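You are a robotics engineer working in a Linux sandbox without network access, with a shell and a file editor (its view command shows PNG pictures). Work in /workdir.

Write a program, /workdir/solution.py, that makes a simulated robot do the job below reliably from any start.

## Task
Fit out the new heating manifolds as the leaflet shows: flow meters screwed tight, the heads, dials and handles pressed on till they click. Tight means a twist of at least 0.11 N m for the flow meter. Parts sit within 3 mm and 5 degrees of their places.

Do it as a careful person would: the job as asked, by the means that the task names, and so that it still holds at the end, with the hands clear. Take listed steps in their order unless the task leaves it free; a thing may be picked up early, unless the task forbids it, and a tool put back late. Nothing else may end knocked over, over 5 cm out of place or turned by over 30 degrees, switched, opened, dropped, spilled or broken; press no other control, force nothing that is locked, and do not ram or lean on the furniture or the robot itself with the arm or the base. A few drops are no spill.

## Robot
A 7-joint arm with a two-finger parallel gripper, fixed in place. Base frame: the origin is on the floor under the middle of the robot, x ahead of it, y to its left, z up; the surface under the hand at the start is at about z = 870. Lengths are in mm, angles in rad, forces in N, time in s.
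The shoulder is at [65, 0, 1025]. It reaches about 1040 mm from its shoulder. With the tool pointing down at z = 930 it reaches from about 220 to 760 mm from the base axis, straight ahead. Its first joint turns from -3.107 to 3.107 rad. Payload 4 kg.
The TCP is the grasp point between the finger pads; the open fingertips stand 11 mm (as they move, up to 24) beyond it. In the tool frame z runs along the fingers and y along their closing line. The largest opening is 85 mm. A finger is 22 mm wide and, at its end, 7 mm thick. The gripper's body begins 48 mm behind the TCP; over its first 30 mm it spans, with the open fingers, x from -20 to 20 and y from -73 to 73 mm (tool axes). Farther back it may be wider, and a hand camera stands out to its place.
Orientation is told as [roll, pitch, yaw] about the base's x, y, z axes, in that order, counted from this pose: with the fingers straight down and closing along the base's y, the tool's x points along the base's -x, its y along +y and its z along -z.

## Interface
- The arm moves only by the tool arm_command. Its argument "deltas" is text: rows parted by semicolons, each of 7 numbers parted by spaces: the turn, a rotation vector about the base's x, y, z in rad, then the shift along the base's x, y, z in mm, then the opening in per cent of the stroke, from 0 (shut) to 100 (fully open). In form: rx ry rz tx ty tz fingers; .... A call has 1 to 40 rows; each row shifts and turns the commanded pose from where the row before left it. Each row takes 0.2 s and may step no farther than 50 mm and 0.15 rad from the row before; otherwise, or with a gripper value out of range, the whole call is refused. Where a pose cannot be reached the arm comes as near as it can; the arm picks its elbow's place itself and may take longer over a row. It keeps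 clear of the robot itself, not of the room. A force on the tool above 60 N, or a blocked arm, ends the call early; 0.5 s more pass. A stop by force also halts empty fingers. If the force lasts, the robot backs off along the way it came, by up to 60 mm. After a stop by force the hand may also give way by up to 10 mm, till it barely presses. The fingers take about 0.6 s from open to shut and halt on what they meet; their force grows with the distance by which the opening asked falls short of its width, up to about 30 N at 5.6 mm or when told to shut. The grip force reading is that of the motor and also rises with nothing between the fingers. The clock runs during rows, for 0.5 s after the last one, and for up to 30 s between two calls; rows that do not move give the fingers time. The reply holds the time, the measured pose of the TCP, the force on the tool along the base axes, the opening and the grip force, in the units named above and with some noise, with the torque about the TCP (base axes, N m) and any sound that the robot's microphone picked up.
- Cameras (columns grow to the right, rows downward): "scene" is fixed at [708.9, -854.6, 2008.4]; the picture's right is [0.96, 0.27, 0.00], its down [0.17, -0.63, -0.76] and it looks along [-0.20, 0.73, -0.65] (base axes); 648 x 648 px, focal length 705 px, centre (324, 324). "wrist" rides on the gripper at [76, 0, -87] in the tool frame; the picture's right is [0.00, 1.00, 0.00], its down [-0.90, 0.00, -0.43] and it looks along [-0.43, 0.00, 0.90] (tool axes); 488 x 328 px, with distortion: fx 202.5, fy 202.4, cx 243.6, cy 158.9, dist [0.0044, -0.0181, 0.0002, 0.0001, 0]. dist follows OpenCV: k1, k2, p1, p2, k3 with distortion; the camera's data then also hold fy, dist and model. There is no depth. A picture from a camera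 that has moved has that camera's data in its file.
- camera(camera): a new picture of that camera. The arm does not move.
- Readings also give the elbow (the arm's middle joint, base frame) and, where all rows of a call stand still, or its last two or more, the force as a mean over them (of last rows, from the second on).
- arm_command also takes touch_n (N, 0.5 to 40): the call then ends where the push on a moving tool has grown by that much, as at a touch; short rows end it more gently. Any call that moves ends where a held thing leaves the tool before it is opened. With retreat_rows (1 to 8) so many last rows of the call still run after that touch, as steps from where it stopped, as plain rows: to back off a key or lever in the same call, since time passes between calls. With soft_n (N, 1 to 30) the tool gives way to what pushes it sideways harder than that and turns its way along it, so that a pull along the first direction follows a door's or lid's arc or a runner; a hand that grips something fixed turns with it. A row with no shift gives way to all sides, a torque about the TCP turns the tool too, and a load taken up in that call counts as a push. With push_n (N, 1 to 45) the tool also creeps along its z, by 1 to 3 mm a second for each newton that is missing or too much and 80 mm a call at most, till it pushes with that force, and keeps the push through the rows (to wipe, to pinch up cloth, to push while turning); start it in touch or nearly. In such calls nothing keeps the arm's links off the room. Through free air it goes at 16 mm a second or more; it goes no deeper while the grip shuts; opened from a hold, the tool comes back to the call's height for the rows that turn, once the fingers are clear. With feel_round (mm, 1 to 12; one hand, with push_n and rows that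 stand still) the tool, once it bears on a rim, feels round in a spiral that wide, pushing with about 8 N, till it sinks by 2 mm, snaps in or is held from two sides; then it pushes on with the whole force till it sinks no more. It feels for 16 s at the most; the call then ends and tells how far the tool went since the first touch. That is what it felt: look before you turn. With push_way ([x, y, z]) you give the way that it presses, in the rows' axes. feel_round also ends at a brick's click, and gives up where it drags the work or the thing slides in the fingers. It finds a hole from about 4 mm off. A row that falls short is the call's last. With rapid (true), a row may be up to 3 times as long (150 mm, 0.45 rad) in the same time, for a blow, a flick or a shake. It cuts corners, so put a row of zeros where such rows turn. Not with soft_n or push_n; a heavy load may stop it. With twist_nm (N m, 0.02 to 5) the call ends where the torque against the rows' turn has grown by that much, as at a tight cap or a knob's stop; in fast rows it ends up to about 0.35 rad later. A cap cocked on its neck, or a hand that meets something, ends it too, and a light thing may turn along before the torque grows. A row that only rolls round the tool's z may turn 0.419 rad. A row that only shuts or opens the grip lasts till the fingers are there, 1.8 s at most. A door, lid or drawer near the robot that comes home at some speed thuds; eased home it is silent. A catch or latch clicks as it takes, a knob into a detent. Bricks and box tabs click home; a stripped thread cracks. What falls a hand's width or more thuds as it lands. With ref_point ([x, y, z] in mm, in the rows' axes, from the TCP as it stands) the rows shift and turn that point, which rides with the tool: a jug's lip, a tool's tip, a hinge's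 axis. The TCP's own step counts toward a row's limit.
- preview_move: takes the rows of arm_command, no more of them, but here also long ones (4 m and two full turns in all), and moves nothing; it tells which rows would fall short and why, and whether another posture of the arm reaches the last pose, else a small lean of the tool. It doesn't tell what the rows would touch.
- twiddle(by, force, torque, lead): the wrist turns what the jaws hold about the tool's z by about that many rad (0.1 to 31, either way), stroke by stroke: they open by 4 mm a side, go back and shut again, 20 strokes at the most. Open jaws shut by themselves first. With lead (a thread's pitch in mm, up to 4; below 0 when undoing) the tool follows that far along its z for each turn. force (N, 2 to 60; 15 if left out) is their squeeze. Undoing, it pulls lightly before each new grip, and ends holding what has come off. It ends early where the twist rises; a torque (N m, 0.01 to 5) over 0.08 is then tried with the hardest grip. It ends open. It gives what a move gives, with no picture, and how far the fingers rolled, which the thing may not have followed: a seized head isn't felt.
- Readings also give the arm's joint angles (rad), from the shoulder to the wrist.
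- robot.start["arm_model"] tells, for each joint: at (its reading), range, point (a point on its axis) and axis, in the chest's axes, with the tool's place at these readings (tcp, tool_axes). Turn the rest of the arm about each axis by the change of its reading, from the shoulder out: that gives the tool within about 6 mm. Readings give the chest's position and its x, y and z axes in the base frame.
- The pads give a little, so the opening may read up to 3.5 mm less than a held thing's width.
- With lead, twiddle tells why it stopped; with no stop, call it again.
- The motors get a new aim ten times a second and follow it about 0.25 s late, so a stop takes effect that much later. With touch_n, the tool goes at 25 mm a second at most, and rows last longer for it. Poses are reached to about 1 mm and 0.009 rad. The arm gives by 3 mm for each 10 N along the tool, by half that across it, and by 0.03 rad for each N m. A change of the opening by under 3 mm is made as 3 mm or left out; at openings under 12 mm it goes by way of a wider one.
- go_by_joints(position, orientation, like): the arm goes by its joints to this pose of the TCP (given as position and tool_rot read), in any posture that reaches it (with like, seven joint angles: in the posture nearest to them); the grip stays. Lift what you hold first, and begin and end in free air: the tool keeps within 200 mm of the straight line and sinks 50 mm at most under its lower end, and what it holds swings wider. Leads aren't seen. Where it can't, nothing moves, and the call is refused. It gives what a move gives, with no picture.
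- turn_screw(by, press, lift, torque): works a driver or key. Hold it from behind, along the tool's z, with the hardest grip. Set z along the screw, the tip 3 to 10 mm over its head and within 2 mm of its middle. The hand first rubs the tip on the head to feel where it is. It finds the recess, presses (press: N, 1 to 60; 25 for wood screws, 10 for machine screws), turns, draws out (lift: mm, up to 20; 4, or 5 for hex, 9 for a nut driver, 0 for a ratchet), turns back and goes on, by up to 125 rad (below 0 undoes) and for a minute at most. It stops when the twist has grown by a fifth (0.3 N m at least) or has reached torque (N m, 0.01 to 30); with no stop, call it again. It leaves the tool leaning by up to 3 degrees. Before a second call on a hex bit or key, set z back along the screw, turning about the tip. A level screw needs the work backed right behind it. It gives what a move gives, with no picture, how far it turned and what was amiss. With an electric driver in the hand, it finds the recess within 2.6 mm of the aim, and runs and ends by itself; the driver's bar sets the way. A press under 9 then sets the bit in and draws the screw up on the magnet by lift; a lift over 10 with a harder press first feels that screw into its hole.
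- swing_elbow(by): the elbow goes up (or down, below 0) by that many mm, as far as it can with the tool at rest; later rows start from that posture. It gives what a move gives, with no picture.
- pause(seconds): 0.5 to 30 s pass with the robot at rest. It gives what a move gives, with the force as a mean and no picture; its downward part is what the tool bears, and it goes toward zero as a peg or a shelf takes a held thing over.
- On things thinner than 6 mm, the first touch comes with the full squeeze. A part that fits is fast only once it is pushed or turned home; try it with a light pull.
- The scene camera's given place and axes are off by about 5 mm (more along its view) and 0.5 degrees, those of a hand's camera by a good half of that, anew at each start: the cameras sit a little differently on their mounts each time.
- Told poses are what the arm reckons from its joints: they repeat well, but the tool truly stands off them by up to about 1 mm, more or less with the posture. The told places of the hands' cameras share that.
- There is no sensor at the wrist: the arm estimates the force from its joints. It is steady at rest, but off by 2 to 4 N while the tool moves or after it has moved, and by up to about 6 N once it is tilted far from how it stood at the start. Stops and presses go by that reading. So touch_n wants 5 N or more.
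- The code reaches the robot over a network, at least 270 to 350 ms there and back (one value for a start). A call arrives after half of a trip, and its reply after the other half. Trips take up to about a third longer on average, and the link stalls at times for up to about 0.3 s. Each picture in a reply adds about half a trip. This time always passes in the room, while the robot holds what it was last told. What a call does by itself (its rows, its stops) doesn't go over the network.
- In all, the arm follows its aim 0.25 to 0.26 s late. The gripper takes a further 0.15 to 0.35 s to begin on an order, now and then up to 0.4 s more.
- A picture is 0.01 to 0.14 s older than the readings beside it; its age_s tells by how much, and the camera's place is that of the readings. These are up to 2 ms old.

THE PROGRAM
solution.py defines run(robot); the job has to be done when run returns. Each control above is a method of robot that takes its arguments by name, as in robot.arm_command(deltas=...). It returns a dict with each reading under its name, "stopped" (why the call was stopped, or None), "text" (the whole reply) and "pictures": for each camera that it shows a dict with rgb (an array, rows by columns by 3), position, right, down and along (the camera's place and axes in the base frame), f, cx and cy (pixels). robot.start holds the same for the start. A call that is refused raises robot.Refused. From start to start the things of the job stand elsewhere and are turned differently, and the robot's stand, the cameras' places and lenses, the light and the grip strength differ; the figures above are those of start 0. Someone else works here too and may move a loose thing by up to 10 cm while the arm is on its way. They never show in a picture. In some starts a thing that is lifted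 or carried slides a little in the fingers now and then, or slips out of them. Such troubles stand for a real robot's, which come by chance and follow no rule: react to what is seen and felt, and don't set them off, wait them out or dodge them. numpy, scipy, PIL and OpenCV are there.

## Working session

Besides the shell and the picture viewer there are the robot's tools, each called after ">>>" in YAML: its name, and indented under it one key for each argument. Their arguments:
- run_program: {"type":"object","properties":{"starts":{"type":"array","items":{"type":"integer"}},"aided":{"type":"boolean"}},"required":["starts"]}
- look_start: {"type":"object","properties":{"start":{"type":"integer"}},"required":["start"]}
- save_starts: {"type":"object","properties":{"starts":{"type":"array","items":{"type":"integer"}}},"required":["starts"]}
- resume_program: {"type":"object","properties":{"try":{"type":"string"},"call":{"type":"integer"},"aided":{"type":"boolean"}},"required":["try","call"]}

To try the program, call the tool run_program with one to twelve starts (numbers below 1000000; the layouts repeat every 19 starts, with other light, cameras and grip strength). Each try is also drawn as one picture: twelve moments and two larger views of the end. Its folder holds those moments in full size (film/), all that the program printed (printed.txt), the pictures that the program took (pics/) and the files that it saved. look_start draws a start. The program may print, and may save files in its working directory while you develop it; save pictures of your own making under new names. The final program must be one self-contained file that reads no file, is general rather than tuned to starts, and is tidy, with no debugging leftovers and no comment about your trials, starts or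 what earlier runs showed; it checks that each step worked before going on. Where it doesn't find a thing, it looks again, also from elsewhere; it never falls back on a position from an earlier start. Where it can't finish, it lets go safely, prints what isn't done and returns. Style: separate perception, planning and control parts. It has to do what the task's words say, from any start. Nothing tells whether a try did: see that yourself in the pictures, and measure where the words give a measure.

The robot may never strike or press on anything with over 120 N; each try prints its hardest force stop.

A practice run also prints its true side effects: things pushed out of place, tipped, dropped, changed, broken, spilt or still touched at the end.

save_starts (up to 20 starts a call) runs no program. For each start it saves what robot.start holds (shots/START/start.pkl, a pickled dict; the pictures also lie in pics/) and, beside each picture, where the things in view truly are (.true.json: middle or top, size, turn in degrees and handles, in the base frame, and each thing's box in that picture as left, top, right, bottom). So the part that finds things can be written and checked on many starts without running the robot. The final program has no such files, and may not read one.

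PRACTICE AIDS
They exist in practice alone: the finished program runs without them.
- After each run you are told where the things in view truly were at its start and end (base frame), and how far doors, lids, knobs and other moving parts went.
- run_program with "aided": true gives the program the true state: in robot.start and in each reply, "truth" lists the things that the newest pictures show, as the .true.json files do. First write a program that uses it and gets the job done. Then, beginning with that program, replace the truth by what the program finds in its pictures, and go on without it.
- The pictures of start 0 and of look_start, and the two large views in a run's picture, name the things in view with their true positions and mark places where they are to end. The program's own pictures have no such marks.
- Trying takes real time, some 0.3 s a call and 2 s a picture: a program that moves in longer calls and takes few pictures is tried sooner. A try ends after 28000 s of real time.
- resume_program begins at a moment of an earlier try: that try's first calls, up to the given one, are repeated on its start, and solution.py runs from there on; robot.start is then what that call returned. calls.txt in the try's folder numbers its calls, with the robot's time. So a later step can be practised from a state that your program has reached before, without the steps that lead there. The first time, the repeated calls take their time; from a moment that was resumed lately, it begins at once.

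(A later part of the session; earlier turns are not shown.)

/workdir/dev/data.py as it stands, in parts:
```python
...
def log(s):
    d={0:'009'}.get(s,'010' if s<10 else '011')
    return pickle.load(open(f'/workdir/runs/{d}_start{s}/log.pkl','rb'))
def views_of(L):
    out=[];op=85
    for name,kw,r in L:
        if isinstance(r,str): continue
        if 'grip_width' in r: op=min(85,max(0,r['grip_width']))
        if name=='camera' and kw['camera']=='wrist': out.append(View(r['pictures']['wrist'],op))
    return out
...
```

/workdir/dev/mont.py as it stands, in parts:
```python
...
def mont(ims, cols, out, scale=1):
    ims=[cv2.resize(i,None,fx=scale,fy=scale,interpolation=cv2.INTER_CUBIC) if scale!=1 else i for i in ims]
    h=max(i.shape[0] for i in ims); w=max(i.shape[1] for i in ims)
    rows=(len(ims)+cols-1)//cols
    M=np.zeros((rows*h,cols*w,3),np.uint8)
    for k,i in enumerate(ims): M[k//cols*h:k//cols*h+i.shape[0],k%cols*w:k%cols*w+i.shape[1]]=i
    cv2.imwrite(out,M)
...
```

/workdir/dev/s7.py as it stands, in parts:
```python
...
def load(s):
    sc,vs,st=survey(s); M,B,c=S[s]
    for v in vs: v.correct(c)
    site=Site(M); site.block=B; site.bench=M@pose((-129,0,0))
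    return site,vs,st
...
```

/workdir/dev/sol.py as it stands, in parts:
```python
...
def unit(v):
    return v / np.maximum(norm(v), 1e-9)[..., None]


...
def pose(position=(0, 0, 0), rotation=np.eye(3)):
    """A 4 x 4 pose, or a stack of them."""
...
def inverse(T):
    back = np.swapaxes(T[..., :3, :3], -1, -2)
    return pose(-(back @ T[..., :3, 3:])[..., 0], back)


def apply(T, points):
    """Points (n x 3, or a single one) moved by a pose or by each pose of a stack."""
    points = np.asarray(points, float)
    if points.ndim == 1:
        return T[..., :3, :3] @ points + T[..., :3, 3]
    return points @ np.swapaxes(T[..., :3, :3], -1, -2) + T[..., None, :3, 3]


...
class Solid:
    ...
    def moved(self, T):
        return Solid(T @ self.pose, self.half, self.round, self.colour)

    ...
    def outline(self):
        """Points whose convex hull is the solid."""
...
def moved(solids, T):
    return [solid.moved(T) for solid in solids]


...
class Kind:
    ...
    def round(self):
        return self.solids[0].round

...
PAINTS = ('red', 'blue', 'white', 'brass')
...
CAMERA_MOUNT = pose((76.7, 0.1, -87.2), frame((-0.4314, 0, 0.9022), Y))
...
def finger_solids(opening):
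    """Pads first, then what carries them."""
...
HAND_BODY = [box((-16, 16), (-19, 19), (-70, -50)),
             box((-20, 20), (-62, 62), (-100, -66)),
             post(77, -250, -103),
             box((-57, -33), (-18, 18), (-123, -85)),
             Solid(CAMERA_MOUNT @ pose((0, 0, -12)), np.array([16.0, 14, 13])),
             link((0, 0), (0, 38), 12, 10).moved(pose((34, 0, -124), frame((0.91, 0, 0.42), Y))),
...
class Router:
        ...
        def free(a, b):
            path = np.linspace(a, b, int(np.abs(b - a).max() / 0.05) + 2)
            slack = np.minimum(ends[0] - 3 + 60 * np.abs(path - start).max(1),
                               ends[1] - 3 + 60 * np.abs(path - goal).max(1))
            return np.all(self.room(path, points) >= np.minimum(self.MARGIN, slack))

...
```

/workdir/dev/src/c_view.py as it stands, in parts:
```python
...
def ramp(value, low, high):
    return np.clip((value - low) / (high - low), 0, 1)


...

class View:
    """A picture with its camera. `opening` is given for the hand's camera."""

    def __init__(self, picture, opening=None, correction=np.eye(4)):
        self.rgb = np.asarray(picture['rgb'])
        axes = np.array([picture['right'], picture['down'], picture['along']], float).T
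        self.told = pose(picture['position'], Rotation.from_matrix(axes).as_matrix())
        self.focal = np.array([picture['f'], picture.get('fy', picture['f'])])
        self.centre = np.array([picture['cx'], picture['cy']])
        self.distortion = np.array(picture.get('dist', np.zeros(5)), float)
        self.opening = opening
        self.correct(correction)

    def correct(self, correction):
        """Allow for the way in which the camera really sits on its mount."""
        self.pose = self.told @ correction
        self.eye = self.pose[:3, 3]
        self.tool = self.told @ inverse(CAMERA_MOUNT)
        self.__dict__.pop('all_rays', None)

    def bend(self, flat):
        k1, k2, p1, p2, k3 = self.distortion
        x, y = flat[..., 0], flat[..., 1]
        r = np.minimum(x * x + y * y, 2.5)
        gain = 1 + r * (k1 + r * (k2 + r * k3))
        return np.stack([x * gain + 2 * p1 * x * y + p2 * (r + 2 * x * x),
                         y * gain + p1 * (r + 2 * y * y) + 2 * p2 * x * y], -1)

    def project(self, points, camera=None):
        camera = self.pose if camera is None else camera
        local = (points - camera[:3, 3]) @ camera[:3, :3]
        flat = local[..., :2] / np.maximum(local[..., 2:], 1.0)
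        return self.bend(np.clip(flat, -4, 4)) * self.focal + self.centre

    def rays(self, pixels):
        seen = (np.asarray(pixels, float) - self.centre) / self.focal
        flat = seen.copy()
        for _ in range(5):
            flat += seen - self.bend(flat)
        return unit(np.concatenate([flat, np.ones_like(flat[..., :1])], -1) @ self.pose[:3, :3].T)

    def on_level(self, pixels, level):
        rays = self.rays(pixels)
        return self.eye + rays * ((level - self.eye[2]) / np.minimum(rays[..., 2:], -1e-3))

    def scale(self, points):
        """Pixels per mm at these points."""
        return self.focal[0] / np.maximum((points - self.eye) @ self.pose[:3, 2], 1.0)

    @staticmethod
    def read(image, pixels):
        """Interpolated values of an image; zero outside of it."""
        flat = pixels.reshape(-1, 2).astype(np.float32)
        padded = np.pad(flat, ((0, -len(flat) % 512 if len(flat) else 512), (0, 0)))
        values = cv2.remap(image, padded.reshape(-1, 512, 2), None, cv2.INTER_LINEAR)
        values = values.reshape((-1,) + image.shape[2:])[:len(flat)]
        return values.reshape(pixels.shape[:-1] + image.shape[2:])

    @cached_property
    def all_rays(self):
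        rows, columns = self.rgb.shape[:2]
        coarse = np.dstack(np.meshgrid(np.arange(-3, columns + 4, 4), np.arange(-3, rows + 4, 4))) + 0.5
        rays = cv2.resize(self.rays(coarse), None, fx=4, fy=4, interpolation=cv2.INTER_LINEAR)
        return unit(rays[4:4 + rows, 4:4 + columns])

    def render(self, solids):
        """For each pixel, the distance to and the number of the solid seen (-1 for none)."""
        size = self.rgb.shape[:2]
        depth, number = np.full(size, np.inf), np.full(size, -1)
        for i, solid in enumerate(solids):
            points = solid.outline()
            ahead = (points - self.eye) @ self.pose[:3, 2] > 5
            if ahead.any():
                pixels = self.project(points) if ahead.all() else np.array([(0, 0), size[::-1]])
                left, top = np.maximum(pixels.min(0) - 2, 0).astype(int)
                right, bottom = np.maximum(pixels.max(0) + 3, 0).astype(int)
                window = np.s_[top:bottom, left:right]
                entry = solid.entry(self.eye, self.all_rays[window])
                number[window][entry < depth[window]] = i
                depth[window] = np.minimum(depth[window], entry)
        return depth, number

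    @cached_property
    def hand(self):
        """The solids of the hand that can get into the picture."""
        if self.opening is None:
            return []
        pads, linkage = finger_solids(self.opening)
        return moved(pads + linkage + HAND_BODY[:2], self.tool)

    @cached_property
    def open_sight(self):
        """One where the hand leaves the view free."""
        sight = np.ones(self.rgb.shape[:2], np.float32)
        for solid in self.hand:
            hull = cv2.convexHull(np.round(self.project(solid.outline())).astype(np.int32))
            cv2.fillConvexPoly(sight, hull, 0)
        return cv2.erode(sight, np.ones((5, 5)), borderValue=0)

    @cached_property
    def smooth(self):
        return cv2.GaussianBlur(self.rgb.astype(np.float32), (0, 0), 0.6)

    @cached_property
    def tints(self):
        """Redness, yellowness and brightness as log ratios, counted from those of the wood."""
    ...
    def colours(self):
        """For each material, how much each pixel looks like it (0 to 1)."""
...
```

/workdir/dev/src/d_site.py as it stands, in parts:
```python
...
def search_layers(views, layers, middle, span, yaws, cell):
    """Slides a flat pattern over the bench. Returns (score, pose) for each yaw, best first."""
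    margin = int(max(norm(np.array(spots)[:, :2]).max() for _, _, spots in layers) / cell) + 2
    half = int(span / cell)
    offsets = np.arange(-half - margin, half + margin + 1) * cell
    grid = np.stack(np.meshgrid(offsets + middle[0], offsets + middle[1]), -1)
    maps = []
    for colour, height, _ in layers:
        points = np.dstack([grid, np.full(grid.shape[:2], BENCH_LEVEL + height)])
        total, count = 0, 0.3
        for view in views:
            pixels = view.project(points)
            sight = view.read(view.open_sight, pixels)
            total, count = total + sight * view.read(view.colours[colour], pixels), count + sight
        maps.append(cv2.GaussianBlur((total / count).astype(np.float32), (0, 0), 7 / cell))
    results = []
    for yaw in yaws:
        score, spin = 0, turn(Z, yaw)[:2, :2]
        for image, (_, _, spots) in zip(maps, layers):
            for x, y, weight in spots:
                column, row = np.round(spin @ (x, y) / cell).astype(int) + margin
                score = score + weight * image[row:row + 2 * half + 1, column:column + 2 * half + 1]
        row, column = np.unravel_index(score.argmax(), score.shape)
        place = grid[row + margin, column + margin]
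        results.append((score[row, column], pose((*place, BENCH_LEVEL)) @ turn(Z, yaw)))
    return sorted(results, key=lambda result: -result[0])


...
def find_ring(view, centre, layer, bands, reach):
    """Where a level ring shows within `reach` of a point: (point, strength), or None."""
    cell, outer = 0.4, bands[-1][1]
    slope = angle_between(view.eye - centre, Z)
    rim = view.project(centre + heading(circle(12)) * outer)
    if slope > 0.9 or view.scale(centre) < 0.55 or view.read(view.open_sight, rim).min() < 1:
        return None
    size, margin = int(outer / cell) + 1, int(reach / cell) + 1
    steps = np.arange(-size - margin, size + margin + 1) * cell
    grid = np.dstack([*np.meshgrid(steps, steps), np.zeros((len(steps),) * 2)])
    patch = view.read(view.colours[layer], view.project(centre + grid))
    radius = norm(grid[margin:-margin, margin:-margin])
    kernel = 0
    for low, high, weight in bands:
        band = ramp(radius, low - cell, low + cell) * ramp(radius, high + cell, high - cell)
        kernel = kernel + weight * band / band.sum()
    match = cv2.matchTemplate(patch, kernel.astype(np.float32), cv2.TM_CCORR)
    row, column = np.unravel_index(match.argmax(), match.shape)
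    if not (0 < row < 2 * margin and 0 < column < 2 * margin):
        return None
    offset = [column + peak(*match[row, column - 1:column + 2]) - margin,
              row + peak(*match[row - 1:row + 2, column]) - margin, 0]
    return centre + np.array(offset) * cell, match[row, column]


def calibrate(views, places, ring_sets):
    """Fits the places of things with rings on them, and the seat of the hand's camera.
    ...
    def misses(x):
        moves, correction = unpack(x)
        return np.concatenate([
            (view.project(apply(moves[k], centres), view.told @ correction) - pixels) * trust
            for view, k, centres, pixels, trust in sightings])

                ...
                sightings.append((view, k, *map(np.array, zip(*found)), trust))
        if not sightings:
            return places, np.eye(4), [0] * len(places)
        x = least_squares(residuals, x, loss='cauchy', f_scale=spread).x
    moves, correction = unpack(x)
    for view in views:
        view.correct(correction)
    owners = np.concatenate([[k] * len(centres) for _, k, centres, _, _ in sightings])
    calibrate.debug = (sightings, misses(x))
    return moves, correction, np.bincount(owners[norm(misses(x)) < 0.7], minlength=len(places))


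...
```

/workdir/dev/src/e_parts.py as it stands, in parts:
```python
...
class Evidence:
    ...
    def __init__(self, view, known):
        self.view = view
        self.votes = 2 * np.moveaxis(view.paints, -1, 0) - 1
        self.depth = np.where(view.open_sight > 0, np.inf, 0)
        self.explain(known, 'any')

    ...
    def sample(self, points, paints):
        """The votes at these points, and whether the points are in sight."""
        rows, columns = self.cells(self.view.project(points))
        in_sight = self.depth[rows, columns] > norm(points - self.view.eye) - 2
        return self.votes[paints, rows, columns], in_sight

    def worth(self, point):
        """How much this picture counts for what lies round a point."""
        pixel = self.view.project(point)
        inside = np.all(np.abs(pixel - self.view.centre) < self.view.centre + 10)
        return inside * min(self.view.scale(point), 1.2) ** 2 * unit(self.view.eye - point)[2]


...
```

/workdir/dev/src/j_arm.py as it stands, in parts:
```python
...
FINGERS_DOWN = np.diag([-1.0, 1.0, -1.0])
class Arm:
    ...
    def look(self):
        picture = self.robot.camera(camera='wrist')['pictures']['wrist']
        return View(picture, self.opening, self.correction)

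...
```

View /workdir/dev/a.png

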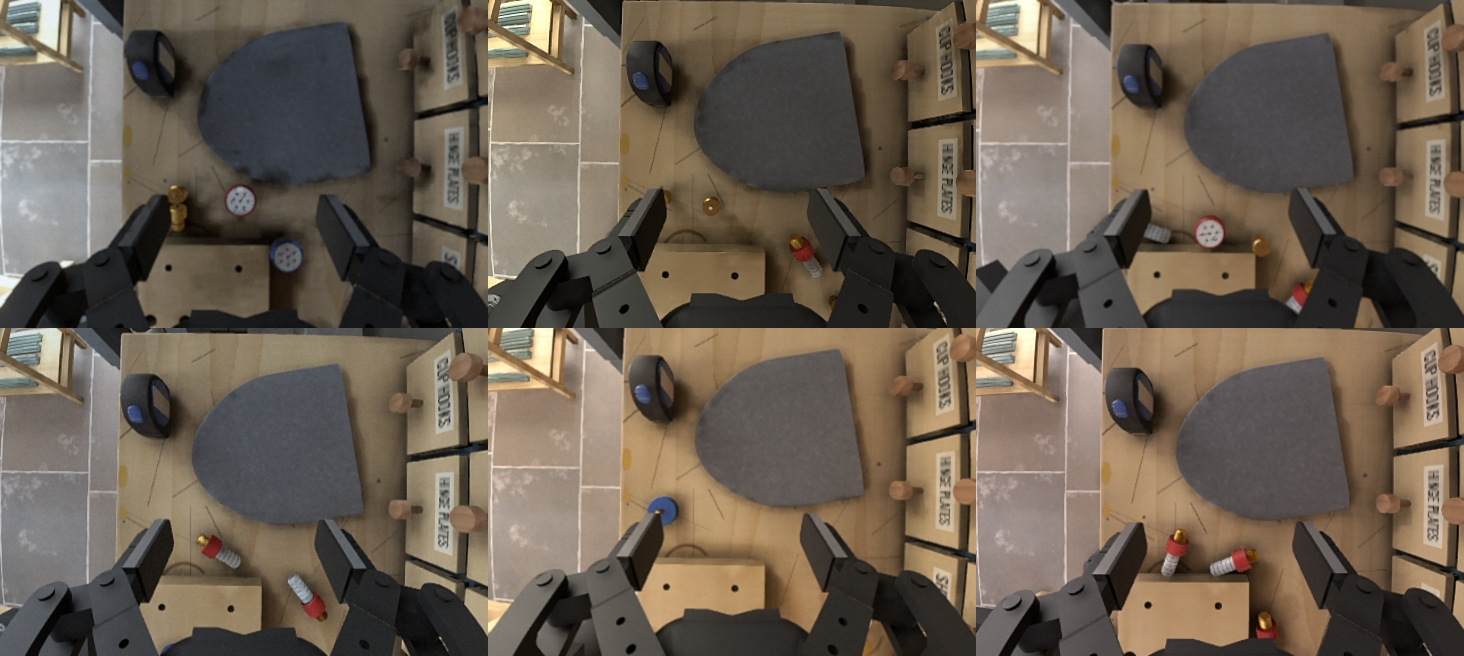

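```bash
cd /workdir && python3 - <<'EOF'
import re
p='dev/src/c_view.py'; s=open(p).read()
s=s.replace('''class View:
    """A picture with its camera. `opening` is given for the hand's camera."""

    def __init__(self, picture, opening=None, correction=np.eye(4)):
        self.rgb = np.asarray(picture['rgb'])
        axes = np.array([picture['right'], picture['down'], picture['along']], float).T
        self.told = pose(picture['position'], Rotation.from_matrix(axes).as_matrix())
        self.focal = np.array([picture['f'], picture.get('fy', picture['f'])])
        self.centre = np.array([picture['cx'], picture['cy']])
        self.distortion = np.array(picture.get('dist', np.zeros(5)), float)
        self.opening = opening
        self.correct(correction)

    def correct(self, correction):
        """Allow for the way in which the camera really sits on its mount."""
        self.pose = self.told @ correction
        self.eye = self.pose[:3, 3]
        self.tool = self.told @ inverse(CAMERA_MOUNT)
        self.__dict__.pop('all_rays', None)

    def bend(self, flat):
        k1, k2, p1, p2, k3 = self.distortion
        x, y = flat[..., 0], flat[..., 1]
        r = np.minimum(x * x + y * y, 2.5)
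        gain = 1 + r * (k1 + r * (k2 + r * k3))
        return np.stack([x * gain + 2 * p1 * x * y + p2 * (r + 2 * x * x),
                         y * gain + p1 * (r + 2 * y * y) + 2 * p2 * x * y], -1)

    def project(self, points, camera=None):
        camera = self.pose if camera is None else camera
        local = (points - camera[:3, 3]) @ camera[:3, :3]
        flat = local[..., :2] / np.maximum(local[..., 2:], 1.0)
        return self.bend(np.clip(flat, -4, 4)) * self.focal + self.centre

    def rays(self, pixels):
        seen = (np.asarray(pixels, float) - self.centre) / self.focal
        flat = seen.copy()
        for _ in range(5):
            flat += seen - self.bend(flat)
        return unit(np.concatenate([flat, np.ones_like(flat[..., :1])], -1) @ self.pose[:3, :3].T)

    def on_level(self, pixels, level):
        rays = self.rays(pixels)
        return self.eye + rays * ((level - self.eye[2]) / np.minimum(rays[..., 2:], -1e-3))

    def scale(self, points):
        """Pixels per mm at these points."""
        return self.focal[0] / np.maximum((points - self.eye) @ self.pose[:3, 2], 1.0)
''','''@dataclass(frozen=True)
class Lens:
    """Takes points in a camera's own frame to pixels, and pixels to rays."""
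    focal: tuple
    centre: tuple
    distortion: tuple
    size: tuple

    def bend(self, flat):
        k1, k2, p1, p2, k3 = self.distortion
        x, y = flat[..., 0], flat[..., 1]
        r = np.minimum(x * x + y * y, 2.5)
        gain = 1 + r * (k1 + r * (k2 + r * k3))
        return np.stack([x * gain + 2 * p1 * x * y + p2 * (r + 2 * x * x),
                         y * gain + p1 * (r + 2 * y * y) + 2 * p2 * x * y], -1)

    def project(self, points):
        flat = points[..., :2] / np.maximum(points[..., 2:], 1.0)
        return self.bend(np.clip(flat, -4, 4)) * self.focal + self.centre

    def rays(self, pixels):
        seen = (np.asarray(pixels, float) - self.centre) / self.focal
        flat = seen.copy()
        for _ in range(5):
            flat += seen - self.bend(flat)
        return unit(np.concatenate([flat, np.ones_like(flat[..., :1])], -1))


@lru_cache(maxsize=2)
def all_rays(lens):
    return lens.rays(np.dstack(np.meshgrid(*map(np.arange, lens.size[::-1]))))


# How much a pixel looks like a material (0 to 1), from its redness, yellowness and
# brightness against the wood. The last two are measures for finding rings.
LOOKS = {
    'red': lambda red, yellow, light: ramp(red - 0.5 * yellow, 0.3, 0.65),
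    'blue': lambda red, yellow, light: ramp(-red - yellow, 0.58, 0.88),
    'white': lambda red, yellow, light: (
        ramp(-yellow - 0.5 * red, 0.08, 0.2) * ramp(-red - yellow, 0.75, 0.55) * ramp(red, 0.2, 0.05)
        * (ramp(light, -1.6, -1.1) + ramp(light, -0.9, -0.5)) / 2),
    'brass': lambda red, yellow, light: ramp(yellow, 0.18, 0.42) * ramp(red - 0.5 * yellow, 0.45, 0.2),
    'dark': lambda red, yellow, light: ramp(light, -0.5, -1.0) * ramp(yellow, 0.0, -0.15),
    'black': lambda red, yellow, light: ramp(light, -1.1, -1.4) * ramp(yellow, 0.0, -0.15),
    'wood': lambda red, yellow, light: ramp(np.abs(yellow), 0.2, 0.1) * ramp(np.abs(red), 0.18, 0.1),
    'hollow': lambda red, yellow, light: ramp(
        cv2.medianBlur(np.uint8(light * 50 + 180), 31) / np.float32(50) - 3.6 - light, 0.3, 0.9),
    'light': lambda red, yellow, light: np.maximum(light, -1.2)}


class View:
    """A picture with its camera. The tool's pose and the opening are given for the hand's camera."""

    def __init__(self, picture, tool=None, opening=None, correction=np.eye(4)):
        self.rgb = np.asarray(picture['rgb'])
        axes = np.array([picture['right'], picture['down'], picture['along']], float).T
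        self.told = pose(picture['position'], Rotation.from_matrix(axes).as_matrix())
        self.lens = Lens((picture['f'], picture.get('fy', picture['f'])), (picture['cx'], picture['cy']),
                         tuple(picture.get('dist', np.zeros(5))), self.rgb.shape[:2])
        self.tool, self.opening = tool, opening
        self.layers = {}
        self.correct(correction)

    def correct(self, correction):
        """Allows for the way in which the camera really sits on its mount."""
        self.pose = self.told @ correction
        self.eye = self.pose[:3, 3]

    def project(self, points, camera=None):
        camera = self.pose if camera is None else camera
        return self.lens.project((points - camera[:3, 3]) @ camera[:3, :3])

    def rays(self, pixels):
        return self.lens.rays(pixels) @ self.pose[:3, :3].T

    def scale(self, points):
        """Pixels per mm at these points."""
        return self.lens.focal[0] / np.maximum((points - self.eye) @ self.pose[:3, 2], 1.0)
''')
a=s.index('    @cached_property\n    def all_rays'); b=s.index('    def render')
s=s[:a]+s[b:]
a=s.index('    def render')
s=s[:a]+'''    def render(self, solids):
        """For each pixel, the distance to and the number of the solid seen (-1 for none)."""
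        size = self.lens.size
        depth, number = np.full(size, np.inf, np.float32), np.full(size, -1)
        for i, solid in enumerate(moved(solids, inverse(self.pose))):
            points = solid.outline()
            ahead = points[:, 2] > 5
            if ahead.any():
                pixels = self.lens.project(points) if ahead.all() else np.array([(0, 0), size[::-1]])
                left, top = np.maximum(pixels.min(0) - 2, 0).astype(int)
                right, bottom = np.maximum(pixels.max(0) + 3, 0).astype(int)
                window = np.s_[top:bottom, left:right]
                entry = solid.entry(np.zeros(3), all_rays(self.lens)[window])
                number[window][entry < depth[window]] = i
                depth[window] = np.minimum(depth[window], entry)
        return depth, number

    @cached_property
    def hand(self):
        """The solids of the hand that can get into the picture."""
        if self.tool is None:
            return []
        pads, linkage = finger_solids(self.opening)
        return moved(pads + linkage + HAND_BODY[:2], self.tool)

    @cached_property
    def open_sight(self):
        """One where the hand leaves the view free."""
        sight = np.ones(self.lens.size, np.uint8)
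        for solid in self.hand:
            hull = cv2.convexHull(np.round(self.project(solid.outline())).astype(np.int32))
            cv2.fillConvexPoly(sight, hull, 0)
        return cv2.erode(sight, np.ones((5, 5)), borderValue=0)

    @cached_property
    def smooth(self):
        return cv2.GaussianBlur(self.rgb.astype(np.float32), (0, 0), 0.6)

    def tints(self):
        """Redness, yellowness and brightness as log ratios, counted from those of the wood."""
        red, green, blue = np.log(self.smooth + 4).transpose(2, 0, 1)
        tints = np.stack([red - green, green - blue, red])
        wood = (np.abs(tints[0] - 0.28) < 0.2) & (np.abs(tints[1] - 0.38) < 0.22) & (red > 4)
        usual = np.median(tints[:, wood], 1) if wood.mean() > 0.03 else np.array([0.2, 0.3, 4.9])
        return tints - usual.astype(np.float32)[:, None, None]

    def layer(self, name):
        if name not in self.layers:
            if name == 'gleam':
                layer = np.log(np.clip(self.smooth[..., 0] - self.smooth[..., 2], 15, 110))
            else:
                layer = LOOKS[name](*self.tints())
            self.layers[name] = layer.astype(np.float32)
        return self.layers[name]

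    @cached_property
    def paints(self):
        tints = self.tints()
        return np.dstack([LOOKS[paint](*tints) for paint in PAINTS]).astype(np.float32)


def mosaic(views, name, points):
    """The mean of a layer at points in space, and in how many pictures each point is."""
    total, count = 0, 0.0
    for view in views:
        pixels = view.project(points)
        sight = view.read(view.open_sight, pixels)
        total, count = total + sight * view.read(view.layer(name), pixels), count + sight
    return (total / (count + 0.3)).astype(np.float32), count
'''
s=s.replace("The last two are measures for finding rings.","The last one serves to find holes.")
open(p,'w').write(s)

p='dev/src/d_site.py'; s=open(p).read()
s=s.replace('''        total, count = 0, 0.3
        for view in views:
            pixels = view.project(points)
            sight = view.read(view.open_sight, pixels)
            total, count = total + sight * view.read(view.colours[colour], pixels), count + sight
        maps.append(cv2.GaussianBlur((total / count).astype(np.float32), (0, 0), 7 / cell))
''','''        maps.append(cv2.GaussianBlur(mosaic(views, colour, points)[0], (0, 0), 7 / cell))
''')
s=s.replace("view.read(view.colours[layer],","view.read(view.layer(layer),")
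s=s.replace("    calibrate.debug = (sightings, misses(x))\n","")
open(p,'w').write(s)

p='dev/src/e_parts.py'; s=open(p).read()
s=s.replace('''        self.votes = 2 * np.moveaxis(view.paints, -1, 0) - 1
        self.depth = np.where(view.open_sight > 0, np.inf, 0)
''','''        self.votes = (2 * np.moveaxis(view.paints, -1, 0) - 1).astype(np.float16)
        self.depth = np.where(view.open_sight > 0, np.float32(np.inf), np.float32(0))
''')
s=s.replace("return self.votes[paints, rows, columns], in_sight","return self.votes[paints, rows, columns].astype(float), in_sight")
s=s.replace("inside = np.all(np.abs(pixel - self.view.centre) < self.view.centre + 10)","inside = np.all((pixel > -10) & (pixel < np.add(self.view.lens.size[::-1], 10)))")
open(p,'w').write(s)

p='dev/src/j_arm.py'; s=open(p).read()
s=s.replace("View(picture, self.opening, self.correction)","View(picture, self.tool, self.opening, self.correction)")
open(p,'w').write(s)

p='dev/data.py'; s=open(p).read()
s=s.replace('''        if 'grip_width' in r: op=min(85,max(0,r['grip_width']))
''','''        if 'grip_width' in r: op=min(85,max(0,r['grip_width'])); tool=tool_of(r)
''').replace("View(r['pictures']['wrist'],op)","View(r['pictures']['wrist'],tool,op)")
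s=s.replace("def views_of","def tool_of(r): return pose(r['position'],Rotation.from_euler('xyz',r['tool_rot']).as_matrix()@FINGERS_DOWN)\ndef views_of")
open(p,'w').write(s)
EOF
export OMP_NUM_THREADS=1; python3 dev/build.py && python3 dev/s7.py "[0,1,5]"
cat > dev/s15.py <<'EOF'
from s7 import *
ims=[]
for s in (0,3,7,12):
    site,vs,st=load(s)
    steps=np.meshgrid(np.arange(-800,760,4.),np.arange(-30,400,4.))
    g=apply(site.bench,np.dstack([steps[1],steps[0],0*steps[0]]))
    b,c=mosaic(vs,'black',g+Z*30); w,_=mosaic(vs,'wood',g)
    ims.append(np.uint8(np.dstack([np.minimum(c,4)/8,w,b])*255)[::-1,::-1])
mont(ims,2,'dev/a.png',2)
EOF
python3 dev/s15.py
```

```text
0 0.6+5.2s med 2.2 minmerit 0.69 insert[-44. 360.  10.] d1 tilt90/79 [0.73 0.75 0.97 4.  ]; handle[ 220. -529.    7.] d5 tilt88/90 [0.72 0.78 0.94 2.  ]
1 0.6+5.3s med 1.5 minmerit 0.46 handle[ 177. -458.    8.] d10 tilt180/90 [0.66 0.46 1.   2.  ]
5 0.5+6.1s med 1.7 minmerit 0.62 meter[-107.  193.   12.] d4 tilt83/99 [0.17 0.67 0.66 3.  ]
```

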